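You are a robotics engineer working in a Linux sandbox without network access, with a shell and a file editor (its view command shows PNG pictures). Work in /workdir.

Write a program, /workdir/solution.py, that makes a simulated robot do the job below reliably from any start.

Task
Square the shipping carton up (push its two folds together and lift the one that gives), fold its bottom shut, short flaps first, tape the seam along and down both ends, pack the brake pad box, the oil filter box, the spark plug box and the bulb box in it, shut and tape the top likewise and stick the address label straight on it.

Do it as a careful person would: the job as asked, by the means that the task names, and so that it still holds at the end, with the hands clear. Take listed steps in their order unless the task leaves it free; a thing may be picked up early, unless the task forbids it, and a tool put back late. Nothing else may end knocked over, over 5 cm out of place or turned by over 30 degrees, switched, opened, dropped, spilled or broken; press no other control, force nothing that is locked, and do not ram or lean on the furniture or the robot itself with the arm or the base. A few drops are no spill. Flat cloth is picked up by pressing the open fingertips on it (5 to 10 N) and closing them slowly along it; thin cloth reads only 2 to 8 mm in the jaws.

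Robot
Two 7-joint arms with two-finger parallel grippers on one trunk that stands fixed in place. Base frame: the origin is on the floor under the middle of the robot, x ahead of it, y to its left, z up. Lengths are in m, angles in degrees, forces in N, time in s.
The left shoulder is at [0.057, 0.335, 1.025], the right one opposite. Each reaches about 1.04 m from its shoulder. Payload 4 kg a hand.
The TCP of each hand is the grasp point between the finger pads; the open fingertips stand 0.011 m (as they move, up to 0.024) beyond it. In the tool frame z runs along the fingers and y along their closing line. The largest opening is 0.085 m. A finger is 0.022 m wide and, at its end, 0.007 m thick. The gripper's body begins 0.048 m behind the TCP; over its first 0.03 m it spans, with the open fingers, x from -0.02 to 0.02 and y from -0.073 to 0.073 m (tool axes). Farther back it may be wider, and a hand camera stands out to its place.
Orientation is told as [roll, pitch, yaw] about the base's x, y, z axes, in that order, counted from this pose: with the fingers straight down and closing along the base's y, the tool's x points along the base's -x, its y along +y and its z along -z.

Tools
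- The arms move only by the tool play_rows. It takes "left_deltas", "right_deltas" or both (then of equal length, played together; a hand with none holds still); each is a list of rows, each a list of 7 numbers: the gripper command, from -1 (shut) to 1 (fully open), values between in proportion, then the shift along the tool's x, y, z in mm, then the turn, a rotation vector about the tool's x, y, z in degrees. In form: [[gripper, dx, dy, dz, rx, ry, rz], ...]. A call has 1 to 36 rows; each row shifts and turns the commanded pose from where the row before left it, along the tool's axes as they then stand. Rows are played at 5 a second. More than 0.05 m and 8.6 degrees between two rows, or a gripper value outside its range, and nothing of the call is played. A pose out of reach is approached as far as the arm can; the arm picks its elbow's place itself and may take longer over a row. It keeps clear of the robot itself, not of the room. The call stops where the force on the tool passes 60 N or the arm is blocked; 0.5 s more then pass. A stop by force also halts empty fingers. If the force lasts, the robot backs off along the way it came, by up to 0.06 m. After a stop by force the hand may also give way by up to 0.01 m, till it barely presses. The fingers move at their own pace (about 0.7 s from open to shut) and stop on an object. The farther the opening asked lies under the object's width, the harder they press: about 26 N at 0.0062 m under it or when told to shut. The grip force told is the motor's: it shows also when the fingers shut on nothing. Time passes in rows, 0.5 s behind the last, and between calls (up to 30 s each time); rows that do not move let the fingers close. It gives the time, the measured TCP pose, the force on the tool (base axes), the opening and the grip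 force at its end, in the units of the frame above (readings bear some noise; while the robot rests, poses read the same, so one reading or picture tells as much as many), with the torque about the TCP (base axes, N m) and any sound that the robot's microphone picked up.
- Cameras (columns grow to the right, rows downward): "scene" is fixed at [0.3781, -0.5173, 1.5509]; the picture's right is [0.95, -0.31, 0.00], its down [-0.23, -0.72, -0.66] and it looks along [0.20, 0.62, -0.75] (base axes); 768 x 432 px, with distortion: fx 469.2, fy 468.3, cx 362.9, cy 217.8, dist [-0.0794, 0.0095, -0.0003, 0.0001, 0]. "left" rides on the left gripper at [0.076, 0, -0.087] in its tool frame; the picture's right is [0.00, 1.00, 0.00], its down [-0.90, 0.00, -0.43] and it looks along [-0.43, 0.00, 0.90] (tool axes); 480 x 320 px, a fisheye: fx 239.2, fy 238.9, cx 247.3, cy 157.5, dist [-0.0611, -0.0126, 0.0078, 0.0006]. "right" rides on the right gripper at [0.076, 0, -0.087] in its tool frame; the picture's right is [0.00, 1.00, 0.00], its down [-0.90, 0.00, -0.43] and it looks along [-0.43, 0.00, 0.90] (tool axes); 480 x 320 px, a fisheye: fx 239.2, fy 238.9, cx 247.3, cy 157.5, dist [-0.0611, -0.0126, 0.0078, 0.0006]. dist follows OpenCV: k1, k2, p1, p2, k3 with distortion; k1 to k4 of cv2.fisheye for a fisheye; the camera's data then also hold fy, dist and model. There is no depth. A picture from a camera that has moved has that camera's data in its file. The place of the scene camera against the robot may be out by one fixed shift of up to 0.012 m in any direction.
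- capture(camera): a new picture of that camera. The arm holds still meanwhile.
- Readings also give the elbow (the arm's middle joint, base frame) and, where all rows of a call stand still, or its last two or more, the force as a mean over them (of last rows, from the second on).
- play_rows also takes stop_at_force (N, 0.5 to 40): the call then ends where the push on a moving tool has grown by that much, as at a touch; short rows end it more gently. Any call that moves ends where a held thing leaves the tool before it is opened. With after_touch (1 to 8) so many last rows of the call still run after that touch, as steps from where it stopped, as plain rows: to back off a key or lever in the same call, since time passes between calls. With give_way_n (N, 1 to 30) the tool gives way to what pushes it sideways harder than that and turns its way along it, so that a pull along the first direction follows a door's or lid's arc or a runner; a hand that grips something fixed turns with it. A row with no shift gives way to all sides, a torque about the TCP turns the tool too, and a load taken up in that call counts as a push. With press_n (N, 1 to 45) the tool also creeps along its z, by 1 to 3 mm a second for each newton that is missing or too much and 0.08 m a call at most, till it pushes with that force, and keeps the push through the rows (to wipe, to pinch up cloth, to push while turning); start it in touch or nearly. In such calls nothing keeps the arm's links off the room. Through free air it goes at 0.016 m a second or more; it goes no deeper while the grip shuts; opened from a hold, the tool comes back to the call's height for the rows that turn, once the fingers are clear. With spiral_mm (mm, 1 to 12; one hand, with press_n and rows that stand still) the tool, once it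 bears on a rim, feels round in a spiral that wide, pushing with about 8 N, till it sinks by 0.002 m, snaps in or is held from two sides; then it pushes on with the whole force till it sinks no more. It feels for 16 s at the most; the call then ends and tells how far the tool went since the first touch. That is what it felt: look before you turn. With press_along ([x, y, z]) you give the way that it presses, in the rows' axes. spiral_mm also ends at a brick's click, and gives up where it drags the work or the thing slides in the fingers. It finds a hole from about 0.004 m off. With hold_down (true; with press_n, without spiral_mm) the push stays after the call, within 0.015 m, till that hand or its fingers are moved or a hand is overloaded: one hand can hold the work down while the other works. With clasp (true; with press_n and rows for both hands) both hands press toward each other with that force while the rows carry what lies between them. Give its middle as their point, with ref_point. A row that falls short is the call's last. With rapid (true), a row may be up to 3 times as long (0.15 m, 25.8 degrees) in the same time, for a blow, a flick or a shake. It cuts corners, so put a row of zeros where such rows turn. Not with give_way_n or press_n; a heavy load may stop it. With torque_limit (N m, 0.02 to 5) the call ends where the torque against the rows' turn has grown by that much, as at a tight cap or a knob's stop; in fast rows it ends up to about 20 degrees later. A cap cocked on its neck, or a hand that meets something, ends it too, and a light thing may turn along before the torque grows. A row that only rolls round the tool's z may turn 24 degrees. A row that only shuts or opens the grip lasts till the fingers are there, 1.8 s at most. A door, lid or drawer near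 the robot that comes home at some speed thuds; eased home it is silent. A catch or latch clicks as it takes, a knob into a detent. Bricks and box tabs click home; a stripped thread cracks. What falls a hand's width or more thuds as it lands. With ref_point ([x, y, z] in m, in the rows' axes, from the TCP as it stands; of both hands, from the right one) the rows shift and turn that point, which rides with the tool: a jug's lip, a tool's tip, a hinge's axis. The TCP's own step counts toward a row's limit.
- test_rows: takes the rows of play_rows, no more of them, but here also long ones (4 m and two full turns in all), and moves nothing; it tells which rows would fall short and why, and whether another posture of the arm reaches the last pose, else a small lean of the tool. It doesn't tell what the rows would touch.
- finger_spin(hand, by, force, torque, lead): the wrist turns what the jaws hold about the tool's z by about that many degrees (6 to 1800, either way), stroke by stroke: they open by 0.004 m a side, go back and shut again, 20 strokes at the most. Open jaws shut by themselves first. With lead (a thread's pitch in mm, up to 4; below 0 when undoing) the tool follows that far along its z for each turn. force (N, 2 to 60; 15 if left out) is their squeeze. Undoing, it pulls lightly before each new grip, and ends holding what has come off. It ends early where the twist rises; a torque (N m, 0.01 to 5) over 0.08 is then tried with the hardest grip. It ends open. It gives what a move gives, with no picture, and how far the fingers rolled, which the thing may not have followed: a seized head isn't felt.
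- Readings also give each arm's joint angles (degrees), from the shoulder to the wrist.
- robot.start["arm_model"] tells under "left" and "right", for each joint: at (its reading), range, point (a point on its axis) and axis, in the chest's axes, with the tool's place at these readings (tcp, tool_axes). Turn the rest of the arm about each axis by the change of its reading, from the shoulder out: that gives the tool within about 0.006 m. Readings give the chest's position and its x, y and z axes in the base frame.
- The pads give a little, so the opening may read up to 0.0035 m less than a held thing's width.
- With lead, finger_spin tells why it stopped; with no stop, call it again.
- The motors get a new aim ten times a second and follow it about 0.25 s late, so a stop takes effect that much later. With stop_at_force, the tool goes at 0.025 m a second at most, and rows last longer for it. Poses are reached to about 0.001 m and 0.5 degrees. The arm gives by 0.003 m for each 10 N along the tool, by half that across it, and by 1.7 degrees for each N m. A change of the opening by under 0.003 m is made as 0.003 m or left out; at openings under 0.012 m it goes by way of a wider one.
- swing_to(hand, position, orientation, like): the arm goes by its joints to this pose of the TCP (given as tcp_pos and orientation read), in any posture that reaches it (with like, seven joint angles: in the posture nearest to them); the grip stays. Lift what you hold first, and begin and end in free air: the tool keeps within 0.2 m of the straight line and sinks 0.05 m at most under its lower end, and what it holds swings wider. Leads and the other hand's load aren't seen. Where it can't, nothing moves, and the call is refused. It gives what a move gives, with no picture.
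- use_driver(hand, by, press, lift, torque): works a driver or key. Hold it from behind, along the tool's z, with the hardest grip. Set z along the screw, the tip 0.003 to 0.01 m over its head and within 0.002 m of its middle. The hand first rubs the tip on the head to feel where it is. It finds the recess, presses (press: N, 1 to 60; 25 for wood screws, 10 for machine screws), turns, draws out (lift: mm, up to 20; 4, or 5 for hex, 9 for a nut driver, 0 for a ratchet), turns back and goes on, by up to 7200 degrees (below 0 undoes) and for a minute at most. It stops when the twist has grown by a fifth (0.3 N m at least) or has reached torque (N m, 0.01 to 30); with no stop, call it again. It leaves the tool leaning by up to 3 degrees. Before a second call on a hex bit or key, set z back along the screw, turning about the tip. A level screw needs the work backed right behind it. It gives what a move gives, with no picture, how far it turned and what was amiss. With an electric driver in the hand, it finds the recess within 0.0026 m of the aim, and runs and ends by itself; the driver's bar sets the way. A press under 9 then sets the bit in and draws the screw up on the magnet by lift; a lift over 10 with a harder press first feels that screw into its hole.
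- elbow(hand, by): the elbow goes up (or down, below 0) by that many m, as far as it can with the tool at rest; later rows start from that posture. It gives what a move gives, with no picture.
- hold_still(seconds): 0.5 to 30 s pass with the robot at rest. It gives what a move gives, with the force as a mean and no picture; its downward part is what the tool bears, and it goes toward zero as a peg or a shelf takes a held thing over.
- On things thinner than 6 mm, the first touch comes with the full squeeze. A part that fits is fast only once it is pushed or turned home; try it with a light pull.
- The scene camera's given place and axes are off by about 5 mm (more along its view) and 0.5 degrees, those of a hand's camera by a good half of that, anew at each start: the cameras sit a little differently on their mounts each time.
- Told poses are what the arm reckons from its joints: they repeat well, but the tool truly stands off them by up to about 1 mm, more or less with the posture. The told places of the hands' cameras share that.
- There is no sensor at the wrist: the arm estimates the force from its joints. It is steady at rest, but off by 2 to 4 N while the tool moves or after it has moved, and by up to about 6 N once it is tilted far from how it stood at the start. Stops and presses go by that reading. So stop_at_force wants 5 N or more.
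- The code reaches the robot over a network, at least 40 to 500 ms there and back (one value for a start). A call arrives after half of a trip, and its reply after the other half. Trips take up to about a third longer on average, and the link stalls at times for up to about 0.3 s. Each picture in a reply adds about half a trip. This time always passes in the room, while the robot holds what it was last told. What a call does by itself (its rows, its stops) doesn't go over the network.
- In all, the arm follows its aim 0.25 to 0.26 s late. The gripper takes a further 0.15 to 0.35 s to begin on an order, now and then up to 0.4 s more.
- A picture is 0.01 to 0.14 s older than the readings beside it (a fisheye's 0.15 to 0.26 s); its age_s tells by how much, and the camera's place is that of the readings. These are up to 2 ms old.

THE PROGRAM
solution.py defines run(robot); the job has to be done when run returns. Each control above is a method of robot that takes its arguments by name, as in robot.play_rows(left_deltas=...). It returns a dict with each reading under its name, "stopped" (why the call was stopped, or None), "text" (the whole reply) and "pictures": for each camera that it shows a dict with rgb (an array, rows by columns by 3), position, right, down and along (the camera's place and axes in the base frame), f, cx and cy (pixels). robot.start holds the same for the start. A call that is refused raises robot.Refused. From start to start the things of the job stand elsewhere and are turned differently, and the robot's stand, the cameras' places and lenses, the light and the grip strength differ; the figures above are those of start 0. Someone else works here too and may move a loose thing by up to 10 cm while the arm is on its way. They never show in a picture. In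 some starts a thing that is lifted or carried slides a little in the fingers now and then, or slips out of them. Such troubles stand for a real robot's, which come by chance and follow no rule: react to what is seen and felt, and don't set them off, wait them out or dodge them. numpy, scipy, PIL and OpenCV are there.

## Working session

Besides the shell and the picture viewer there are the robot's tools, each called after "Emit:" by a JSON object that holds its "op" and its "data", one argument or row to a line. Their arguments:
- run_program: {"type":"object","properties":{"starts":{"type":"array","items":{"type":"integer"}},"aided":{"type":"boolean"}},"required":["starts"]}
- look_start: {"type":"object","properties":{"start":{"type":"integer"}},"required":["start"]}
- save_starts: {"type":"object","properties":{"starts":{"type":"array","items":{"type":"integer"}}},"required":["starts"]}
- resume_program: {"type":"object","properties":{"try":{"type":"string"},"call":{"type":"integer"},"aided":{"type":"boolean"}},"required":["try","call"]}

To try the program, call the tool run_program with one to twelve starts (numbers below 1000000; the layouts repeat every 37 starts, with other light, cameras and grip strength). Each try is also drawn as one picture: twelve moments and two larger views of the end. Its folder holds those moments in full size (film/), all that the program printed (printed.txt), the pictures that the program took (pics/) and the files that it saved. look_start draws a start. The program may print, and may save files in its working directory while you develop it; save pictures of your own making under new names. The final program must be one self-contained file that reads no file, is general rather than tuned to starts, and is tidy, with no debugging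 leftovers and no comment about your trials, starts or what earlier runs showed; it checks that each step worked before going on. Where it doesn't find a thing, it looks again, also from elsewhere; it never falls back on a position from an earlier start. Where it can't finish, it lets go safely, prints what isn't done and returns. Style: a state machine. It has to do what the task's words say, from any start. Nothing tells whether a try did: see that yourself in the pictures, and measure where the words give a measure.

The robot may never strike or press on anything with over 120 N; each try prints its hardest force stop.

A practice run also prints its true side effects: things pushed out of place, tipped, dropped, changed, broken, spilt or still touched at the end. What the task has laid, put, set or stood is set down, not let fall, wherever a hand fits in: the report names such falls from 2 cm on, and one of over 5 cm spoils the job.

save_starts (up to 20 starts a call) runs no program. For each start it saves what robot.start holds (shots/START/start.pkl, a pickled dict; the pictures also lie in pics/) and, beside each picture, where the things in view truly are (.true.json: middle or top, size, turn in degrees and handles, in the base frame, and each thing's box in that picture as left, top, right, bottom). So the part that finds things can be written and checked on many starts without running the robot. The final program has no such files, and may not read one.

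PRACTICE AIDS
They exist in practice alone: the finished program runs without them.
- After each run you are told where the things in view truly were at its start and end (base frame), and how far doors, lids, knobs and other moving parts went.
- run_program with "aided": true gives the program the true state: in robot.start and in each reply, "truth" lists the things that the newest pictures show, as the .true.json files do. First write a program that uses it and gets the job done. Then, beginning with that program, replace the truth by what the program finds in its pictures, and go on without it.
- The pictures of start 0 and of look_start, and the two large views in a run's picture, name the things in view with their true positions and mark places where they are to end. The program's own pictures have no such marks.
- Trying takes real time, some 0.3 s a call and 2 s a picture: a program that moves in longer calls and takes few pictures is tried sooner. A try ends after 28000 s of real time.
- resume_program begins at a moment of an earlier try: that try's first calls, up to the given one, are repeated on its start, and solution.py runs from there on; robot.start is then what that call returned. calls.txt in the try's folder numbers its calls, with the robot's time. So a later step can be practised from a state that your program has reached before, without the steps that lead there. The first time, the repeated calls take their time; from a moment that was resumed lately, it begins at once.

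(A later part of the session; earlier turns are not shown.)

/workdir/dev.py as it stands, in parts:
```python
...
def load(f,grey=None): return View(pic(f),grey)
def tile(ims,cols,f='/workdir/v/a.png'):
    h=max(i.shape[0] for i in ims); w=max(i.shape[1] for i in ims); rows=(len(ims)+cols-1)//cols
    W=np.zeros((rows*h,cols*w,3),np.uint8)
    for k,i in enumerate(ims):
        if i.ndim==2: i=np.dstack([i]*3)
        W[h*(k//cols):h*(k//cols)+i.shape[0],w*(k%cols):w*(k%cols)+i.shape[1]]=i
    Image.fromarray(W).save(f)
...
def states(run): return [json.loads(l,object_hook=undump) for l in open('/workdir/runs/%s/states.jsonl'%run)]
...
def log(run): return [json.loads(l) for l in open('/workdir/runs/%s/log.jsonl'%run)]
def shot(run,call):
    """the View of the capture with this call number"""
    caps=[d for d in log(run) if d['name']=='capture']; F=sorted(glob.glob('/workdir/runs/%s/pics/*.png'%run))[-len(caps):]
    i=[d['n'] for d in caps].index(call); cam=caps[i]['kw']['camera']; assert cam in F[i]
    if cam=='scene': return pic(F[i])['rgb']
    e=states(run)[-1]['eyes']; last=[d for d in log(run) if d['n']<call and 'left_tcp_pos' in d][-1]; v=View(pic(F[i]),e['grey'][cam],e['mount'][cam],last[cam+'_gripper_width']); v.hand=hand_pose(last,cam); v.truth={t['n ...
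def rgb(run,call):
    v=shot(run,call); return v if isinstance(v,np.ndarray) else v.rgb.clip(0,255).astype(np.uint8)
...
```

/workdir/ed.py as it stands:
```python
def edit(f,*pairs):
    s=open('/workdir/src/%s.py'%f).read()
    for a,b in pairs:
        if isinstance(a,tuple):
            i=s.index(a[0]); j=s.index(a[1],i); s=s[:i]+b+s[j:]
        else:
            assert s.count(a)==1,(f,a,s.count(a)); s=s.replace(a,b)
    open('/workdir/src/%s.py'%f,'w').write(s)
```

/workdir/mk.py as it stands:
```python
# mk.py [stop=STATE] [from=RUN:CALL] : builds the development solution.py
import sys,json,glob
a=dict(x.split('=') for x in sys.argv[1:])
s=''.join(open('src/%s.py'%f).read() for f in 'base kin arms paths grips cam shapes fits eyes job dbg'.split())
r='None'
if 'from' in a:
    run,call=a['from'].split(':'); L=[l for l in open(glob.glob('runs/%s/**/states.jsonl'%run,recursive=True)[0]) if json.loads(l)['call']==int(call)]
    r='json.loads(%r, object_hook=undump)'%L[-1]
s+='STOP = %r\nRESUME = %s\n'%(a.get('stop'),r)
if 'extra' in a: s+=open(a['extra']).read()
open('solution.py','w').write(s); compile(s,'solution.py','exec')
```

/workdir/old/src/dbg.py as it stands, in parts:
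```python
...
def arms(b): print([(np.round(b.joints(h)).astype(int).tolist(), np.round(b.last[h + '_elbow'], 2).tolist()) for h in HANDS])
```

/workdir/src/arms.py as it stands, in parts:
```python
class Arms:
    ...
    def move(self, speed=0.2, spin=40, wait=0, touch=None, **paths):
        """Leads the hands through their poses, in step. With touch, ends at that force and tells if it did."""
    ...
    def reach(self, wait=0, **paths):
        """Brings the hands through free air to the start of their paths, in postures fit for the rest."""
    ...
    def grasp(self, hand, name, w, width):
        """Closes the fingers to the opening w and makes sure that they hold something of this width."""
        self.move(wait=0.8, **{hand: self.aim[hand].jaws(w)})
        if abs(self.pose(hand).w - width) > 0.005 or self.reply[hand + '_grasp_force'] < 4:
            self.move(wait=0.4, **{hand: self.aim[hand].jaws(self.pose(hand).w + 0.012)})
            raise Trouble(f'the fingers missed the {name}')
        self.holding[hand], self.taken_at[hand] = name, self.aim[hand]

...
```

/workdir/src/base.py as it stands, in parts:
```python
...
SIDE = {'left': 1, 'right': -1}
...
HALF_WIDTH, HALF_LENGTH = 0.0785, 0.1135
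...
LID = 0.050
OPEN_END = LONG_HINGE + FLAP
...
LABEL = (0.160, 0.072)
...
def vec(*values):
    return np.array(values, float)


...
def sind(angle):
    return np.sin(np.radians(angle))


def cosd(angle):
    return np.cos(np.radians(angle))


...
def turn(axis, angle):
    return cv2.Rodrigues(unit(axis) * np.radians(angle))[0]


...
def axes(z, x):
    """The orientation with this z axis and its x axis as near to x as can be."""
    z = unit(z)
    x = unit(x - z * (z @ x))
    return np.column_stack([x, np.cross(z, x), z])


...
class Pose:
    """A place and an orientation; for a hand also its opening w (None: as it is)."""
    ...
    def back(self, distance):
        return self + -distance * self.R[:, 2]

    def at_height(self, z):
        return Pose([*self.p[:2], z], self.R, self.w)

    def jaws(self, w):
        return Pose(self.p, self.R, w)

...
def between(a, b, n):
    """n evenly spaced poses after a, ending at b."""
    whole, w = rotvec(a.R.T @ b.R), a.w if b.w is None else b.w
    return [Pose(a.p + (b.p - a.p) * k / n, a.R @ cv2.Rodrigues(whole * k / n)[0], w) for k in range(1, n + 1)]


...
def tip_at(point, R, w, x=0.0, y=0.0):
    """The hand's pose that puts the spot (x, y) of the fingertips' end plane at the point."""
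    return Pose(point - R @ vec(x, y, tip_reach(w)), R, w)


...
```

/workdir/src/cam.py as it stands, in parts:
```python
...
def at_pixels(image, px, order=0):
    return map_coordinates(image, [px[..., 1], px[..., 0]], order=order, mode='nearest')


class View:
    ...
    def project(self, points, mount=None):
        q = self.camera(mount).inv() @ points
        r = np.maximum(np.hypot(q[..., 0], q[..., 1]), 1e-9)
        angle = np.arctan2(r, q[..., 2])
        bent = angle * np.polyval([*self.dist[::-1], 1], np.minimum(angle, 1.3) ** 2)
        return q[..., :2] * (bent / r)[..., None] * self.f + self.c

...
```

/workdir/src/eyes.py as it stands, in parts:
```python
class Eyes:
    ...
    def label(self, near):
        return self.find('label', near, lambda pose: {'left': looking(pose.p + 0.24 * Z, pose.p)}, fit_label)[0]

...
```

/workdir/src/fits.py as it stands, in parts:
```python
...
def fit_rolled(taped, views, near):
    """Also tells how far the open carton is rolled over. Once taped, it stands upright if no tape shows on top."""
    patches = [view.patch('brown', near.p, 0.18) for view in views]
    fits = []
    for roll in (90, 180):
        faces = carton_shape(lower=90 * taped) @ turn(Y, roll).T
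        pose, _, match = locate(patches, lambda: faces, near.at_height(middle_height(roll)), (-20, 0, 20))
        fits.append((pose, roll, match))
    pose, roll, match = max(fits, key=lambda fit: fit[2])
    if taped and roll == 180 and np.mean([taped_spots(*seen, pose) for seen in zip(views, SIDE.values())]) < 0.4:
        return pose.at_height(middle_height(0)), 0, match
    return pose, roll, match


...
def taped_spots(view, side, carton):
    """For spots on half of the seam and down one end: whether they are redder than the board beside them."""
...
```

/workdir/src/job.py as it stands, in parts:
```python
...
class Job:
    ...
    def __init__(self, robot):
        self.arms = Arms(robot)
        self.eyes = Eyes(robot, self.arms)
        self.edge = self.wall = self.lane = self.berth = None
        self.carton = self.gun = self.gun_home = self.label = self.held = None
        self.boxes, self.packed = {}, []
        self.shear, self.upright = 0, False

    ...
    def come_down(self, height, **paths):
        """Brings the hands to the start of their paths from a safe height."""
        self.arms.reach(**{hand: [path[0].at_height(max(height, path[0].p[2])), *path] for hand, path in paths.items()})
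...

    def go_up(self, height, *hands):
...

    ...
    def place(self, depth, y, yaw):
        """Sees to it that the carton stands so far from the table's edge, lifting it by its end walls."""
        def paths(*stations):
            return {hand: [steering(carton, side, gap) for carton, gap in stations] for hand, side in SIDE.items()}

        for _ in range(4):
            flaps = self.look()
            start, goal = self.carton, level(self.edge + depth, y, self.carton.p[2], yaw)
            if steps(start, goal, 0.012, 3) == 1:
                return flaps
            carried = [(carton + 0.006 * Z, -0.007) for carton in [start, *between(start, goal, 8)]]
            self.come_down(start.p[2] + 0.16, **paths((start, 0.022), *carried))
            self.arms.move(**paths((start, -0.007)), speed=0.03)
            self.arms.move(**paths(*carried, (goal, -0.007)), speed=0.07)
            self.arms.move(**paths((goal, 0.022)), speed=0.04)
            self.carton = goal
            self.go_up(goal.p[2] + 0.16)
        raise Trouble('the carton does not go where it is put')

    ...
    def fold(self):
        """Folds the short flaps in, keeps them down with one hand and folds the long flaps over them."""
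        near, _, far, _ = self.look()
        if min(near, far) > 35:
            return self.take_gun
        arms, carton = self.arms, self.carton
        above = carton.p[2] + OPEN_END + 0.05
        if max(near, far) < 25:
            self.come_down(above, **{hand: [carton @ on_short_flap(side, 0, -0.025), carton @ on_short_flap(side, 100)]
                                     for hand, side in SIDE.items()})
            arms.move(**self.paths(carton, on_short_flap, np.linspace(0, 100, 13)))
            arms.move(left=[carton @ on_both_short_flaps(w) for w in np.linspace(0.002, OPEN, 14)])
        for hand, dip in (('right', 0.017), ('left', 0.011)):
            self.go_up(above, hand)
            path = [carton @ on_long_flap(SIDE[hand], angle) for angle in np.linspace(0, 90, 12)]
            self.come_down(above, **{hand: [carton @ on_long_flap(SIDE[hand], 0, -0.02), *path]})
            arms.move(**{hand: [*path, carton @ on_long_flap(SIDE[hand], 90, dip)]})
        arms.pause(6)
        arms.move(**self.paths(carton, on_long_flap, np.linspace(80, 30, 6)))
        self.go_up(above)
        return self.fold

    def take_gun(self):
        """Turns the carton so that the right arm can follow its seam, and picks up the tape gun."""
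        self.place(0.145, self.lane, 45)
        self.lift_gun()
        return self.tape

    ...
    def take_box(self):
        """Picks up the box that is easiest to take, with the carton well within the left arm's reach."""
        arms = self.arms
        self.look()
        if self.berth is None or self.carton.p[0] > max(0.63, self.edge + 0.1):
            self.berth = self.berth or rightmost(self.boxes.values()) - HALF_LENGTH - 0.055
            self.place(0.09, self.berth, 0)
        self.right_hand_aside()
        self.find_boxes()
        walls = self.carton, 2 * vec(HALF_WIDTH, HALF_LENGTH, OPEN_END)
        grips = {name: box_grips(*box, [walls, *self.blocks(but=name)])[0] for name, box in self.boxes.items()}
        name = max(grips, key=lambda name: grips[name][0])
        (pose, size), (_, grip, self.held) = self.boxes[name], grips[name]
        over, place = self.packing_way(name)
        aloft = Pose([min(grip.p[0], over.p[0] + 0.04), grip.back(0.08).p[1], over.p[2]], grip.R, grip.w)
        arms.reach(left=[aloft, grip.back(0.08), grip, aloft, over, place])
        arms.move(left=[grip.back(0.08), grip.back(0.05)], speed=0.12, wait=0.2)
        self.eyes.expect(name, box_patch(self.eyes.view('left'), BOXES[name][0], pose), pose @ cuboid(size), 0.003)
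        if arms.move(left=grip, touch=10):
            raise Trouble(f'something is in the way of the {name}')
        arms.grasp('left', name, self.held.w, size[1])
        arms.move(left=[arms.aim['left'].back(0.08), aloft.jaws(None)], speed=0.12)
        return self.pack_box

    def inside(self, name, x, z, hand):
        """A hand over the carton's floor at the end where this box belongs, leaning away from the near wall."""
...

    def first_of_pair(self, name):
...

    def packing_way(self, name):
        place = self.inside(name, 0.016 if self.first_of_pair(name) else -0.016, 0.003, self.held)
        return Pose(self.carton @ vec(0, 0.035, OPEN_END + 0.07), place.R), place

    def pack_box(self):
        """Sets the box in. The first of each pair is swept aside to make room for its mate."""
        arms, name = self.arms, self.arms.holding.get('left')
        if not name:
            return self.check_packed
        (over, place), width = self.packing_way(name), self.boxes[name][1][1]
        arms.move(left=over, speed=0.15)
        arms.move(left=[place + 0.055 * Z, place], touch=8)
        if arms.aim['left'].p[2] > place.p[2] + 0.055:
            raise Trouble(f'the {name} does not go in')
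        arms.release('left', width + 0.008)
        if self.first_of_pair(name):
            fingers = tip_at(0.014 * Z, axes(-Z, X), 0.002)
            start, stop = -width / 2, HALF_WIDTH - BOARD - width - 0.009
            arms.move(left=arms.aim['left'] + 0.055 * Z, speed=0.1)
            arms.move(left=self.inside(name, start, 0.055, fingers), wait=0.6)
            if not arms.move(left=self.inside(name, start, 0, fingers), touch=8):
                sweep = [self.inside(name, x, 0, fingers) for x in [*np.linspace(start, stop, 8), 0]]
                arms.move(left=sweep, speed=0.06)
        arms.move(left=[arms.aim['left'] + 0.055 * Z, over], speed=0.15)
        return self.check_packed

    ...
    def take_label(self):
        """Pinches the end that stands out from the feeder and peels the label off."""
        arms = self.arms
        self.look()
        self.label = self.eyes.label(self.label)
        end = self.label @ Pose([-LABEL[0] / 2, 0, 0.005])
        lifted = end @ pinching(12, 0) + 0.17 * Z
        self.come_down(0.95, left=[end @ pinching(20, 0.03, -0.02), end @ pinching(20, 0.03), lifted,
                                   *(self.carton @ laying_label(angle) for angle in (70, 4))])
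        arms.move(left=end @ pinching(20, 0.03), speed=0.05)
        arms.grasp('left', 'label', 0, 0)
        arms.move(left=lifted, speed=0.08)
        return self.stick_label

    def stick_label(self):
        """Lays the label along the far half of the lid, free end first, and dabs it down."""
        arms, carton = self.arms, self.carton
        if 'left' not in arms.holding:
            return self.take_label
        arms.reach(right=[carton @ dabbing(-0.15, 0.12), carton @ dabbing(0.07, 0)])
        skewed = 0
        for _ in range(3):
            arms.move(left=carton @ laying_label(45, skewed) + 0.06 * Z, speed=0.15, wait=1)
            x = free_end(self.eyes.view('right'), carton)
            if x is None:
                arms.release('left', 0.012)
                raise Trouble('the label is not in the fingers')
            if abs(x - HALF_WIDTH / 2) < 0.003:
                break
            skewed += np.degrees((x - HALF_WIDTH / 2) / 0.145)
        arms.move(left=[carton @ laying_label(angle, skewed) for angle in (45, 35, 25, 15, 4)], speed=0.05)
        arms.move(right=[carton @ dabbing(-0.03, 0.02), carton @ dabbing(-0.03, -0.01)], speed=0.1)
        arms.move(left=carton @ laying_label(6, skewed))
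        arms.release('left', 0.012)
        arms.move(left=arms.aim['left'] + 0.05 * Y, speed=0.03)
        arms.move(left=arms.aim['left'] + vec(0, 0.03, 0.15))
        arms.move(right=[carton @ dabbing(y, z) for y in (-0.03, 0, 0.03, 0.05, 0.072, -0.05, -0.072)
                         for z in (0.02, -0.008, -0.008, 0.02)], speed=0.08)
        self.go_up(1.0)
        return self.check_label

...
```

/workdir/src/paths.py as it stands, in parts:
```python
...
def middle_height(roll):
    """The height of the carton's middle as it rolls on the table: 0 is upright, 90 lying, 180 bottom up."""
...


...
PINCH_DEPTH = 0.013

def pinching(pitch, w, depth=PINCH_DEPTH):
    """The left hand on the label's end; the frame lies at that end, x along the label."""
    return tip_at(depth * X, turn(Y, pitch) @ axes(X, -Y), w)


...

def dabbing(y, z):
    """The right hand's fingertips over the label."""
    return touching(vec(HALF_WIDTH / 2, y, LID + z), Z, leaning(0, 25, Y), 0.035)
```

View /workdir/v/a.png

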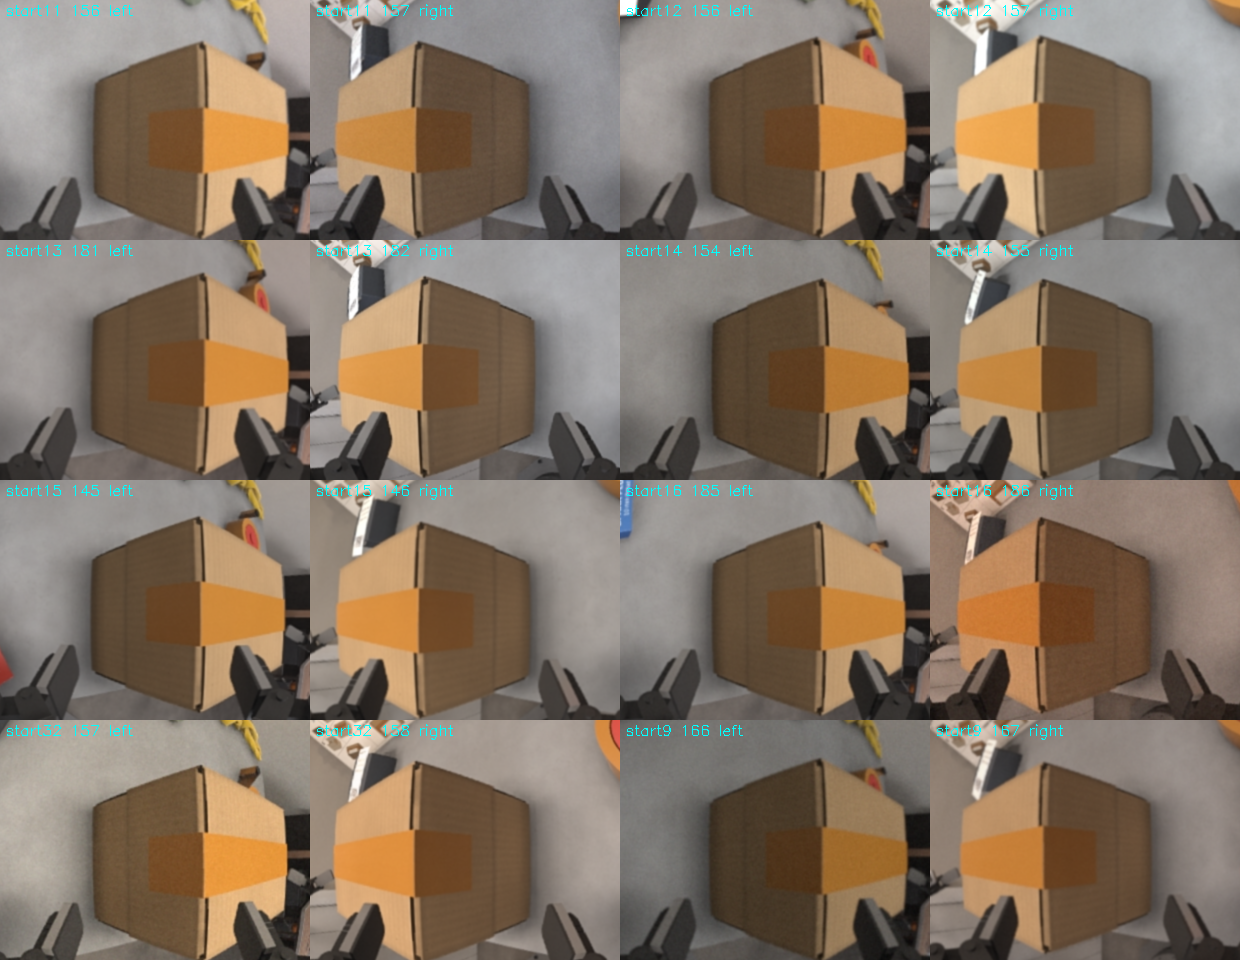

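```bash
cd /workdir; python3 - <<'E'
from dev import *
ims=[]
for run,st in [('058_start%d'%k,'turn_over') for k in (9,12,32,16)]+[('050_start%d'%k,'take_box') for k in (8,32)]:
    caps=[d['n'] for d in log(run) if d['name']=='capture' and st in d['tag']][:2]
    near=[s for s in states(run) if s['call']<caps[0]][-1]['job']['carton']; V=[shot(run,c) for c in caps]
    p,r,m=fit_rolled(True,V,near); p=p.at_height(middle_height(180)); v=V[0]
    line = [(0, y, LID) for y in np.arange(0.005, 0.1, 0.015)]
    redness = np.log(cv2.blur(v.rgb[..., 0] / v.rgb[..., 2], (5, 5)))
    px=v.project(p @ (vec(*line)[:, None] + np.outer([-0.012, 0.012, -0.05, 0.05], X))); a=at_pixels(redness,px); print(run,near.p,p.p,(a[:,:2].max(1)-a[:,2:].max(1)).round(2))
    im=rgb(run,caps[0]).copy()
    for q in px.reshape(-1,2): cv2.circle(im,tuple(np.round(q).astype(int).tolist()),1,(0,255,255),-1)
    ims.append(im[40:240,100:400])
tile(ims,3)
E
awk '/^==/{n=$2} /wall -|str [0-9][0-9][0-9]|sw 0.00|FAIL/{print n, $0}' d1.txt | cut -c1-110; grep -c == d1.txt
```

```text
058_start9 [ 0.5438 -0.0843  0.8643] [ 0.5442 -0.0846  0.8643] [ 0.45  0.36  0.23  0.11  0.02 -0.07 -0.11]
058_start12 [ 0.5468 -0.0583  0.8643] [ 0.5467 -0.059   0.8643] [ 0.4   0.29  0.17  0.06 -0.03 -0.1  -0.14]
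058_start32 [ 0.6516 -0.0999  0.8643] [ 0.6517 -0.0999  0.8643] [ 0.46  0.35  0.26  0.13 -0.01 -0.15 -0.25]
058_start16 [ 0.5445 -0.1327  0.8643] [ 0.5447 -0.1326  0.8643] [ 0.48  0.42  0.3   0.2   0.09 -0.02 -0.08]
050_start8 [ 0.596  -0.0366  0.79  ] [ 0.593  -0.036   0.8643] [-0.04 -0.2  -0.2  -0.19 -0.16 -0.15 -0.16]
050_start32 [ 0.644  -0.0997  0.79  ] [ 0.6402 -0.101   0.8643] [ 0.05 -0.08 -0.16 -0.16 -0.11 -0.13 -0.13]
10    Tpack_box:345                str 953.7 0.0 aa 0.330 hh 999 wall 0.121 sw 9.000
10    Tpack_box:346                str 1148.3 0.0 aa 0.233 hh 999 wall 0.121 sw 9.000
10    Tpack_box:347                str 1138.0 0.0 aa 0.229 hh 999 wall 0.121 sw 9.000
10    Tpack_box:348                str 1130.6 0.0 aa 0.229 hh 999 wall 0.121 sw 9.000
10    Tpack_box:357                str 1149.1 0.0 aa 0.230 hh 999 wall 0.121 sw 9.000
10    Tcheck_packed:361/look       str 954.0 0.0 aa 0.311 hh 999 wall 0.121 sw 0.031
14    Ttake_label:373              str 0.4 1.6 aa 0.541 hh 999 wall -0.023 sw 0.080
14    Ttake_label:375              str 0.2 1.6 aa 0.579 hh 999 wall -0.018 sw 9.000
14    Ttake_label:376              str 0.2 1.6 aa 0.579 hh 999 wall -0.006 sw 9.000
14    Ttake_label:377              str 0.3 1.6 aa 0.582 hh 999 wall -0.013 sw 9.000
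14    Tstick_label:385             str 0.3 1.5 aa 0.597 hh 999 wall -0.013 sw 0.125
14    Tstick_label:388             str 0.3 1.5 aa 0.266 hh 999 wall -0.006 sw 9.000
22 == 22 t=229 FAIL False [('tape', 276), ('lead_gun', 95), ('move', 43)] fake: out of reach swings 5
24    Ttake_box:308/place:77/look:47/look str 0.3 2.4 aa 0.337 hh 999 wall 0.076 sw 0.000
30    Ttake_label:373              str 0.4 0.2 aa 0.559 hh 999 wall -0.024 sw 0.079
33
```

View /workdir/v/a.png

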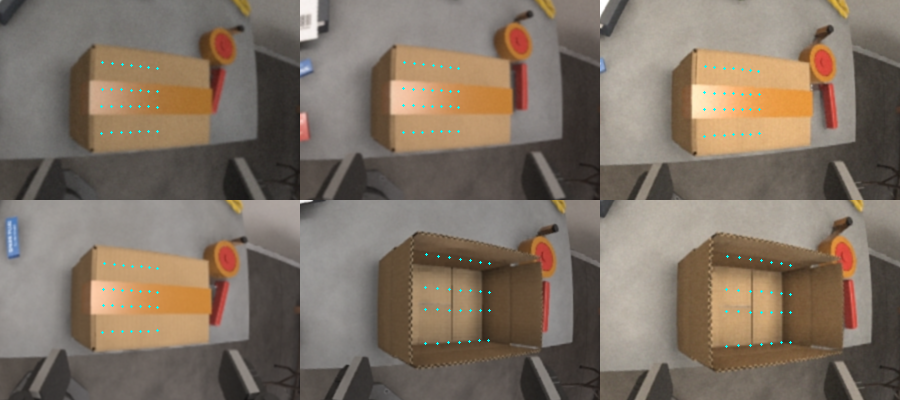

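```bash
cd /workdir; python3 - <<'E'
from ed import *
edit('fits',('''    if taped and roll == 180 and np.mean([taped_spots(*seen, pose) for seen in zip(views, SIDE.values())]) < 0.4:
''','''    far_halves = [taped_spots(view, -side, pose) for view, side in zip(views, SIDE.values())]  # free of glare
    if taped and roll == 180 and np.mean(far_halves) < 0.5:
'''))
edit('paths',(("def pinching(","def dabbing("),'''def pinching(pitch, skewed, w, depth=PINCH_DEPTH):
    """The left hand on the label's end, skewed to its length; the frame lies at that end, x along the label."""
    return tip_at(depth * X, turn(Y, pitch) @ turn(Z, skewed) @ axes(X, -Y), w)


def laying_label(angle, skewed):
    """The held end of the label comes down on an arc round the place of its free end."""
    end = vec(HALF_WIDTH / 2, 0.145 * cosd(angle) - LABEL[0] / 2, LID + 0.002 + 0.145 * sind(angle))
    pitch = np.interp(angle, [4, 45], [25, 12])
    return Pose(end + 0.011 * sind(pitch) * abs(sind(skewed)) * Z, turn(Z, -90)) @ pinching(pitch, skewed, 0, 0)


'''))
edit('job',(("        lifted = end @ pinching(12","        arms.grasp('left', 'label'"),'''        self.skewed = np.clip(self.label.yaw, -8, 15) - self.label.yaw  # keeps the wrist off wall and carton
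        grip, lifted = end @ pinching(20, self.skewed, 0.03), end @ pinching(12, self.skewed, 0) + 0.17 * Z
        self.come_down(0.95, left=[end @ pinching(20, self.skewed, 0.03, -0.02), grip, lifted,
                                   *(self.carton @ laying_label(angle, self.skewed) for angle in (70, 4))])
        arms.move(left=grip, speed=0.05)
'''),("        skewed = 0\n",""),("        arms, carton = self.arms, self.carton\n        if 'left' not in","        arms, carton, skewed = self.arms, self.carton, self.skewed\n        if 'left' not in"),
 ("skewed += np.degrees","skewed -= np.degrees"),("self.shear, self.upright = 0, False","self.shear, self.skewed, self.upright = 0, 0, False"),
 ("self.go_up(goal.p[2] + 0.16)","self.go_up(goal.p[2] + 0.18)"),
 ("self.label = self.held = None","self.label = self.way = None"),
 (("        (pose, size), (_, grip, self.held)","        arms.move(left=[grip.back(0.08), grip.back(0.05)]"),'''        (pose, size), (_, grip, held) = self.boxes[name], grips[name]
        place = self.inside(name, 0.016 if self.first_of_pair(name) else -0.016, 0.003, held)
        over = Pose(self.carton @ vec(0, 0.035, OPEN_END + 0.07), place.R)
        aloft = Pose([min(grip.p[0], over.p[0] + 0.04), grip.back(0.08).p[1], over.p[2]], grip.R, grip.w)
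        self.way = [*between(aloft.jaws(None), over, 2), place]
        arms.reach(left=[aloft, grip.back(0.08), grip, aloft, *self.way])
'''),("name, self.held.w, size[1]","name, held.w, size[1]"),
 (("    def packing_way(","    def pack_box("),""),
 ("(over, place), width = self.packing_way(name), self.boxes","(halfway, over, place), width = self.way, self.boxes"),
 ("        arms.move(left=over, speed=0.15)\n","        arms.move(left=[halfway, over], speed=0.15)\n"))
E
(timeout 200 python3 dry.py 10 14 30 24 > d2.txt 2>&1 &) ; timeout 100 python3 dry.py 22v | grep -E "stand|tape:27" | cut -c1-190;  python3 - <<'E'
from dev import *
for run,st in [('058_start%d'%k,'turn_over') for k in (9,12,32,11,13,14,15,16)]+[('050_start%d'%k,'take_box') for k in (8,9,10,32)]:
    caps=[d['n'] for d in log(run) if d['name']=='capture' and st in d['tag']][:2]
    near=[s for s in states(run) if s['call']<caps[0]][-1]['job']['carton']; V=[shot(run,c) for c in caps]
    p,r,m=fit_rolled(True,V,near); print(r,round(m,2),np.mean([taped_spots(*s,p.at_height(middle_height(180))) for s in zip(V,(-1,1))]),end=' | ')
print(json.load(open('layouts.json'))['22'])
E
```

```text
   Bstand:215/look              str 0.5 10.6 aa 0.337 hh 999 wall 0.041 sw 0.026 [45, 0, 25, 100, -21, 48, -17] [-3, -2, 0, 102, -32, 59, 9]
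   Bstand:218/roll:64           str 0.2 0.2 aa 0.337 hh 999 wall 0.073 sw 0.069 [6, 70, 18, 75, -77, 94, 127] [-13, 66, 12, 85, -67, 91, 135]
   Bstand:218/roll:65           str 0.2 0.1 aa 0.354 hh 999 wall 0.078 sw 9.000 [8, 69, 17, 76, -79, 92, 127] [-11, 66, 11, 86, -69, 89, 135]
   Bstand:218/roll:66           str 0.3 1.9 aa 0.354 hh 999 wall 0.067 sw 9.000 [3, 71, 12, 94, -89, 103, 55] [-12, 72, 13, 88, -77, 109, 54]
   Bstand:218/roll:67           str 0.3 3.3 aa 0.357 hh 999 wall 0.041 sw 9.000 [0, 72, 14, 93, -87, 105, 56] [-14, 74, 14, 85, -75, 111, 54]
   Bstand:218/roll:69           str 0.5 10.6 aa 0.409 hh 999 wall 0.041 sw 9.000 [1, 50, 15, 99, -87, 107, 39] [-13, 52, 15, 91, -76, 115, 38]
   Btape:270/lay_tape:102       str 0.7 1.4 aa 0.246 hh  89 wall 0.106 sw 9.000 [36, 44, 37, 77, -57, 75, -27] [-44, 30, -71, 108, -1, 6, -141]
   Btape:270/lay_tape:111       str 0.7 1.6 aa 0.175 hh  17 wall 0.106 sw 9.000 [36, 44, 37, 77, -57, 75, -27] [55, 26, -29, 124, -70, -69, -89]
   Btape:271/hold_lid:91        str 1.1 0.4 aa 0.193 hh  18 wall 0.106 sw 9.000 [44, 46, 38, 74, -58, 67, -35] [55, 26, -29, 124, -70, -69, -89]
   Btape:272/lead_gun:95        str 1.1 0.7 aa 0.175 hh  23 wall 0.106 sw 9.000 [44, 46, 38, 74, -58, 67, -35] [60, 30, -29, 122, -72, -74, -86]
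   Btape:273/lay_tape:102       str 1.1 0.7 aa 0.185 hh  27 wall 0.106 sw 9.000 [44, 46, 38, 74, -58, 67, -35] [58, 29, -29, 123, -71, -73, -87]
   Btape:273/lay_tape:111       str 1.1 0.9 aa 0.192 hh  18 wall 0.106 sw 9.000 [44, 46, 38, 74, -58, 67, -35] [58, 36, -27, 127, -64, -77, -96]
   Btape:274/lead_gun:95        str 1.1 1.0 aa 0.209 hh  29 wall 0.106 sw 9.000 [44, 46, 38, 74, -58, 67, -35] [60, 35, -29, 124, -68, -76, -96]
   Btape:275                    str 1.1 1.0 aa 0.216 hh  46 wall 0.065 sw 9.000 [16, 35, 42, 63, -49, 103, -23] [60, 35, -29, 124, -68, -76, -96]
   Btape:276/lead_gun:95        str 0.4 4.1 aa 0.225 hh  97 wall 0.065 sw 9.000 [16, 35, 42, 63, -49, 103, -23] [20, 1, -18, 117, -81, -7, -73]
180 0.88 1.0 | 180 0.85 1.0 | 180 0.85 1.0 | 180 0.85 1.0 | 180 0.92 1.0 | 180 0.88 1.0 | 180 0.89 1.0 | 180 0.81 1.0 | 0 0.7 0.0 | 0 0.75 0.0 | 0 0.81 0.0 | 0 0.87 0.0 | {'edge': 0.4260000000000001, 'wall': 0.49000000000000005, 'gun': [0.7892408085473187, -0.37731841468882144, 0.769, 13.792264754459021], 'flat': [0.5566598378205854, -0.05678390268026074, 0.74, -4.648551699206226], 'label': [0.742, 0.235, 0.815, 16.0], 'boxes': {'brake pad box': [0.507, 0.211, 0.755, -8.0], 'oil filter box': [0.498, 0.314, 0.764, -93.0], 'spark plug box': [0.604, 0.234, 0.753, -99.0], 'bulb box': [0.597, 0.336, 0.759, -71.0]}}
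```

```bash
cd /workdir; python3 - <<'E'
from ed import *
edit('job',("self.place(0.145, self.lane, 45)","self.place(max(0.145, 0.6 - self.edge), self.lane, 45)"))
E
timeout 300 python3 dry.py 22 16 | grep -v Bstand | cut -c1-130; grep -v Bstand d2.txt | cut -c1-130
```

```text
== 22 t=704  swings 13
== 16 t=710  swings 12
== 10 t=717  swings 13
== 14 t=709  swings 15
== 30 t=716  swings 15
```

```bash
cd /workdir; python3 mk.py; grep -v Bstand d2.txt | tail -3 | cut -c1-130
```

```text
   Tstick_label:403             str 6.4 1.5 aa 0.304 hh 999 wall 0.064 sw 9.000
   Tcheck_label:407/right_hand_aside:43 str 6.4 1.8 aa 0.322 hh 999 wall 0.064 sw 0.148
   Tcheck_label:409/look        str 6.4 1.8 aa 0.289 hh 999 wall 0.064 sw 0.102
```

Emit:
{"op": "run_program", "data": {
  "starts": [14,16,22,32],
  "aided": true
}}

```text
start 14: the program ran to its end; ended at 676 s after 289 calls; force stops 0; side effects: none; picture: runs/059_start14/film.png
truly, at the start (base frame, m): shipping carton middle [0.561, -0.008, 0.742], turned -83.0 degrees; brake pad box middle [0.51, 0.242, 0.755], turned -91.0 degrees; shipping carton inside top [0.519, -0.013, 0.818], turned -83.0 degrees; oil filter box middle [0.522, 0.36, 0.764], turned -85.0 degrees; spark plug box middle [0.61, 0.226, 0.753], turned 170.0 degrees; bulb box middle [0.619, 0.342, 0.759], turned -89.0 degrees; address label middle [0.77, 0.264, 0.815], turned -120.0 degrees; shipping carton back bottom flap middle [0.493, -0.168, 0.751], turned to 0.0 degrees (shut 90.0, open 0.0); shipping carton back wall middle [0.579, -0.157, 0.751], turned to 178.0 degrees (shut 90.0, open 0.0); shipping carton right bottom flap middle [0.501, -0.202, 0.744], turned to -0.0 degrees (shut 90.0, open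 0.0); shipping carton right wall middle [0.583, -0.192, 0.744], turned to 2.0 degrees (shut 90.0, open 0.0); shipping carton front bottom flap middle [0.475, -0.019, 0.742], turned to 0.0 degrees (shut 90.0, open 0.0); shipping carton back top flap middle [0.665, -0.147, 0.751], turned to 0.0 degrees (shut 90.0, open 0.0); shipping carton left bottom flap middle [0.475, 0.016, 0.748], turned to 0.0 degrees (shut 90.0, open 0.0); shipping carton left wall middle [0.556, 0.027, 0.748], turned to 2.0 degrees (shut 90.0, open 0.0); shipping carton right top flap middle [0.665, -0.182, 0.744], turned to -0.0 degrees (shut 90.0, open 0.0)
truly, at the end (base frame, m): shipping carton middle [0.596, 0.027, 0.79], turned -89.0 degrees; brake pad box middle [0.51, 0.242, 0.755], turned -91.0 degrees; oil filter box middle [0.504, -0.023, 0.771], turned 0.0 degrees; bulb box middle [0.532, 0.075, 0.766], turned -90.0 degrees; address label middle [0.77, 0.264, 0.815], turned -120.0 degrees; shipping carton left top flap middle [0.517, 0.138, 0.872], turned to -0.0 degrees (shut 90.0, open 0.0); shipping carton right top flap middle [0.52, -0.085, 0.872], turned to 0.0 degrees (shut 90.0, open 0.0); shipping carton left wall middle [0.517, 0.138, 0.79], turned to 89.9 degrees (shut 90.0, open 0.0); shipping carton front top flap middle [0.596, 0.027, 0.876], turned to -0.1 degrees (shut 90.0, open 0.0); label feeder middle [0.773, 0.263, 0.777], turned -120.0 degrees; shipping carton right wall middle [0.52, -0.086, 0.79], turned to 89.9 degrees (shut 90.0, open 0.0); shipping carton back top flap middle [0.441, 0.025, 0.876], turned to -0.8 degrees (shut 90.0, open 0.0); shipping carton left bottom flap middle [0.518, 0.1, 0.746], turned to 89.9 degrees (shut 90.0, open 0.0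); shipping carton right bottom flap middle [0.52, -0.047, 0.746], turned to 89.9 degrees (shut 90.0, open 0.0); shipping carton back wall middle [0.442, 0.025, 0.79], turned to 90.1 degrees (shut 90.0, open 0.0); red tape gun middle [0.642, -0.419, 0.769], turned -15.0 degrees
truly, parts that move: shipping carton back bottom flap turns from 90 (shut) to 0 (open) degrees: 0 at the start, 0 to 90.3 on the way, 90.2 at the end; shipping carton back wall turns from 90 (shut) to 0 (open) degrees: 178 at the start, 47.3 to 178 on the way, 90.1 at the end; shipping carton right bottom flap turns from 90 (shut) to 0 (open) degrees: -0 at the start, -0 to 94.7 on the way, 89.9 at the end; shipping carton right wall turns from 90 (shut) to 0 (open) degrees: 2 at the start, 2 to 132.7 on the way, 89.9 at the end; shipping carton front bottom flap turns from 90 (shut) to 0 (open) degrees: 0 at the start, 0 to 90.3 on the way, 90.2 at the end; shipping carton back top flap turns from 90 (shut) to 0 (open) degrees: 0 at the start, -0.8 to 2.3 on the way, -0.8 at the end; shipping carton left bottom flap turns from 90 (shut) to 0 (open) degrees: 0 at the start, 0 to 104.7 on the way, 89.9 at the end; shipping carton left wall turns from 90 (shut) to 0 (open) degrees: 2 at the start, 2 to 132.7 on the way, 89.9 at the end
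take_box: the bulb box is not to be seen
take_box: the bulb box is not to be seen
Not done: the job from the step "take box" on.

start 16: the program ran to its end; ended at 1148 s after 543 calls; force stops 0; side effects: none; picture: runs/059_start16/film.png
truly, at the start (base frame, m): shipping carton middle [0.605, 0.014, 0.742], turned -90.0 degrees; brake pad box middle [0.514, 0.213, 0.755], turned -60.0 degrees; shipping carton inside top [0.563, 0.014, 0.818], turned -90.0 degrees; oil filter box middle [0.531, 0.355, 0.764], turned -93.0 degrees; spark plug box middle [0.62, 0.167, 0.753], turned 16.0 degrees; bulb box middle [0.617, 0.294, 0.759], turned -67.0 degrees; address label middle [0.763, 0.235, 0.815], turned -98.0 degrees; shipping carton back bottom flap middle [0.518, -0.136, 0.751], turned to 0.0 degrees (shut 90.0, open 0.0); shipping carton right bottom flap middle [0.522, -0.171, 0.744], turned to -0.0 degrees (shut 90.0, open 0.0); shipping carton front bottom flap middle [0.519, 0.014, 0.742], turned to 0.0 degrees (shut 90.0, open 0.0); shipping carton left bottom flap middle [0.523, 0.049, 0.748], turned to 0.0 degrees (shut 90.0, open 0.0); shipping carton back wall middle [0.605, -0.136, 0.751], turned to 178.0 degrees (shut 90.0, open 0.0); shipping carton right wall middle [0.605, -0.171, 0.744], turned to 2.0 degrees (shut 90.0, open 0.0); shipping carton left wall middle [0.605, 0.049, 0.748], turned to 2.0 degrees (shut 90.0, open 0.0); shipping carton back top flap middle [0.691, -0.136, 0.751], turned to 0.0 degrees (shut 90.0, open 0.0); shipping carton right top flap middle [0.687, -0.171, 0.744], turned to -0.0 degrees (shut 90.0, open 0.0)
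truly, at the end (base frame, m): shipping carton middle [0.654, -0.056, 0.79], turned -45.0 degrees; address label middle [0.763, 0.235, 0.815], turned -98.0 degrees; shipping carton left top flap middle [0.548, -0.059, 0.834], turned to 89.9 degrees (shut 90.0, open 0.0); shipping carton front top flap middle [0.627, -0.083, 0.838], turned to 90.3 degrees (shut 90.0, open 0.0); shipping carton left wall middle [0.521, -0.032, 0.79], turned to 89.9 degrees (shut 90.0, open 0.0); shipping carton back top flap middle [0.573, -0.138, 0.838], turned to 90.3 degrees (shut 90.0, open 0.0); shipping carton right top flap middle [0.652, -0.163, 0.834], turned to 89.9 degrees (shut 90.0, open 0.0); shipping carton back wall middle [0.546, -0.165, 0.79], turned to 90.1 degrees (shut 90.0, open 0.0); shipping carton right wall middle [0.679, -0.19, 0.79], turned to 89.9 degrees (shut 90.0, open 0.0); red tape gun middle [0.846, -0.312, 0.768], turned -75.0 degrees; label feeder middle [0.766, 0.234, 0.777], turned -98.0 degrees
truly, parts that move: shipping carton back bottom flap turns from 90 (shut) to 0 (open) degrees: 0 at the start, 0 to 90.3 on the way, 90 at the end; shipping carton right bottom flap turns from 90 (shut) to 0 (open) degrees: -0 at the start, -0 to 94.9 on the way, 89.7 at the end; shipping carton front bottom flap turns from 90 (shut) to 0 (open) degrees: 0 at the start, 0 to 90.3 on the way, 90 at the end; shipping carton left bottom flap turns from 90 (shut) to 0 (open) degrees: 0 at the start, 0 to 104.9 on the way, 89.7 at the end; shipping carton back wall turns from 90 (shut) to 0 (open) degrees: 178 at the start, 47.3 to 178 on the way, 90.1 at the end; shipping carton right wall turns from 90 (shut) to 0 (open) degrees: 2 at the start, 2 to 132.7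 on the way, 89.9 at the end; shipping carton left wall turns from 90 (shut) to 0 (open) degrees: 2 at the start, 2 to 132.7 on the way, 89.9 at the end; shipping carton back top flap turns from 90 (shut) to 0 (open) degrees: 0 at the start, -1 to 90.3 on the way, 90.3 at the end
take_gun: the tape gun slipped out of the fingers
take_gun: the tape gun had fallen on its face
take_gun: the tape gun slipped out of the fingers
tape: the tape gun slipped out of the fingers
Not done: the job from the step "take gun" on.

start 22: the program ran to its end; ended at 1098 s after 511 calls; force stops 0; side effects: none; picture: runs/059_start22/film.png
truly, at the start (base frame, m): shipping carton middle [0.566, 0.021, 0.742], turned -94.0 degrees; brake pad box middle [0.507, 0.211, 0.755], turned -8.0 degrees; shipping carton inside top [0.524, 0.024, 0.818], turned -94.0 degrees; oil filter box middle [0.498, 0.314, 0.764], turned -93.0 degrees; spark plug box middle [0.604, 0.234, 0.753], turned -99.0 degrees; bulb box middle [0.597, 0.336, 0.759], turned -71.0 degrees; address label middle [0.742, 0.235, 0.815], turned -74.0 degrees; shipping carton back wall middle [0.555, -0.129, 0.751], turned to 178.0 degrees (shut 90.0, open 0.0); shipping carton back bottom flap middle [0.469, -0.122, 0.751], turned to 0.0 degrees (shut 90.0, open 0.0); shipping carton right wall middle [0.552, -0.164, 0.744], turned to 2.0 degrees (shut 90.0, open 0.0); shipping carton right bottom flap middle [0.47, -0.157, 0.744], turned to -0.0 degrees (shut 90.0, open 0.0); shipping carton back top flap middle [0.641, -0.136, 0.751], turned to 0.0 degrees (shut 90.0, open 0.0); shipping carton right top flap middle [0.634, -0.17, 0.744], turned to -0.0 degrees (shut 90.0, open 0.0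); shipping carton front bottom flap middle [0.48, 0.027, 0.742], turned to 0.0 degrees (shut 90.0, open 0.0); shipping carton left wall middle [0.569, 0.056, 0.748], turned to 2.0 degrees (shut 90.0, open 0.0); shipping carton left bottom flap middle [0.487, 0.062, 0.748], turned to 0.0 degrees (shut 90.0, open 0.0)
truly, at the end (base frame, m): shipping carton middle [0.656, -0.009, 0.79], turned -45.0 degrees; spark plug box middle [0.619, -0.119, 0.76], turned 133.0 degrees; address label middle [0.742, 0.235, 0.815], turned -74.0 degrees; shipping carton left top flap middle [0.55, -0.012, 0.836], turned to 87.1 degrees (shut 90.0, open 0.0); shipping carton front top flap middle [0.635, -0.031, 0.862], turned to 51.7 degrees (shut 90.0, open 0.0); red tape gun middle [0.649, -0.356, 0.769], turned 13.0 degrees; shipping carton back top flap middle [0.568, -0.097, 0.862], turned to 50.5 degrees (shut 90.0, open 0.0); shipping carton left wall middle [0.523, 0.015, 0.79], turned to 89.9 degrees (shut 90.0, open 0.0); shipping carton right top flap middle [0.654, -0.116, 0.836], turned to 87.0 degrees (shut 90.0, open 0.0); shipping carton right wall middle [0.681, -0.143, 0.79], turned to 89.9 degrees (shut 90.0, open 0.0); shipping carton back wall middle [0.547, -0.118, 0.79], turned to 90.1 degrees (shut 90.0, open 0.0); shipping carton back bottom flap middle [0.574, -0.091, 0.742], turned to 90.0 degrees (shut 90.0, open 0.0); shipping carton right bottom flap middle [0.654, -0.116, 0.745], turned to 89.7 degrees (shut 90.0, open 0.0); label feeder middle [0.745, 0.235, 0.777], turned -74.0 degrees; polishing cloth middle [0.973, -0.451, 0.757], its own corners [[0.946, -0.309, 0.741], [0.953, -0.431, 0.741], [0.91, -0.571, 0.741], [1.068, -0.551, 0.741]],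 33% lying open
truly, parts that move: shipping carton back wall turns from 90 (shut) to 0 (open) degrees: 178 at the start, 47 to 178 on the way, 90.1 at the end; shipping carton back bottom flap turns from 90 (shut) to 0 (open) degrees: 0 at the start, 0 to 90.3 on the way, 90 at the end; shipping carton right wall turns from 90 (shut) to 0 (open) degrees: 2 at the start, 2 to 133 on the way, 89.9 at the end; shipping carton right bottom flap turns from 90 (shut) to 0 (open) degrees: -0 at the start, -0 to 94.4 on the way, 89.7 at the end; shipping carton back top flap turns from 90 (shut) to 0 (open) degrees: 0 at the start, -1.5 to 90.3 on the way, 50.5 at the end; shipping carton right top flap turns from 90 (shut) to 0 (open) degrees: -0 at the start, -0 to 92 on the way, 87 at the end; shipping carton front bottom flap turns from 90 (shut) to 0 (open) degrees: 0 at the start, 0 to 90.3 on the way, 90 at the end; shipping carton left wall turns from 90 (shut) to 0 (open) degrees: 2 at the start, 2 to 133 on the way, 89.9 at the end
Not done: the job from the step "take gun" on.

start 32: the program ran to its end; ended at 460 s after 245 calls; force stops 0; side effects: none; picture: runs/059_start32/film.png
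truly, at the start (base frame, m): brake pad box middle [0.64, 0.22, 0.755], turned 91.0 degrees; shipping carton inside top [0.649, 0.027, 0.818], turned -100.0 degrees; oil filter box middle [0.615, 0.332, 0.764], turned -112.0 degrees; spark plug box middle [0.722, 0.204, 0.753], turned -71.0 degrees; bulb box middle [0.719, 0.377, 0.759], turned -81.0 degrees; address label middle [0.861, 0.202, 0.815], turned -108.0 degrees; shipping carton back bottom flap middle [0.58, -0.113, 0.751], turned to 0.0 degrees (shut 90.0, open 0.0); door middle [0.101, 0.522, 0.999], turned to 0.0 degrees (shut 0.0, open 100.0); shipping carton right bottom flap middle [0.577, -0.148, 0.744], turned to -0.0 degrees (shut 90.0, open 0.0); shipping carton left bottom flap middle [0.616, 0.069, 0.748], turned to 0.0 degrees (shut 90.0, open 0.0)
truly, at the end (base frame, m): shipping carton middle [0.7, -0.009, 0.79], turned -90.0 degrees; brake pad box middle [0.64, 0.22, 0.755], turned 91.0 degrees; oil filter box middle [0.636, -0.057, 0.771], turned -1.0 degrees; spark plug box middle [0.722, 0.204, 0.753], turned -71.0 degrees; bulb box middle [0.719, 0.377, 0.759], turned -81.0 degrees; address label middle [0.861, 0.202, 0.815], turned -108.0 degrees; shipping carton left top flap middle [0.624, 0.103, 0.872], turned to -0.0 degrees (shut 90.0, open 0.0); shipping carton right top flap middle [0.622, -0.12, 0.872], turned to 0.0 degrees (shut 90.0, open 0.0); shipping carton left wall middle [0.624, 0.103, 0.79], turned to 89.9 degrees (shut 90.0, open 0.0); shipping carton right wall middle [0.622, -0.12, 0.79], turned to 89.9 degrees (shut 90.0, open 0.0); shipping carton back top flap middle [0.546, -0.008, 0.876], turned to -0.1 degrees (shut 90.0, open 0.0); shipping carton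 front top flap middle [0.7, -0.009, 0.876], turned to -0.0 degrees (shut 90.0, open 0.0); red tape gun middle [0.735, -0.392, 0.769], turned 8.0 degrees; shipping carton left bottom flap middle [0.623, 0.065, 0.746], turned to 89.9 degrees (shut 90.0, open 0.0); shipping carton right bottom flap middle [0.622, -0.082, 0.746], turned to 89.9 degrees (shut 90.0, open 0.0); shipping carton back wall middle [0.546, -0.008, 0.79], turned to 90.1 degrees (shut 90.0, open 0.0)
truly, parts that move: shipping carton back bottom flap turns from 90 (shut) to 0 (open) degrees: 0 at the start, 0 to 90.3 on the way, 90.2 at the end; door turns from 0 (shut) to 100 (open) degrees: 0 at the start, 0 to 0 on the way, 0 at the end; shipping carton right bottom flap turns from 90 (shut) to 0 (open) degrees: -0 at the start, -0 to 92.6 on the way, 89.9 at the end; shipping carton left bottom flap turns from 90 (shut) to 0 (open) degrees: 0 at the start, 0 to 104.3 on the way, 89.9 at the end; shipping carton right top flap turns from 90 (shut) to 0 (open) degrees: -0 at the start, -0 to -0 on the way, 0 at the end; shipping carton back top flap turns from 90 (shut) to 0 (open) degrees: 0 at the start, -0.1 to 1.6 on the way, -0.1 at the end; shipping carton right wall turns from 90 (shut) to 0 (open) degrees: 2 at the start, 2 to 132.5 on the way, 89.9 at the end; shipping carton back wall turns from 90 (shut) to 0 (open) degrees: 178 at the start, 47.5 to 178 on the way, 90.1 at the end
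take_box: the oil filter box is not to be seen
take_box: the oil filter box is not to be seen
Not done: the job from the step "take box" on.
```

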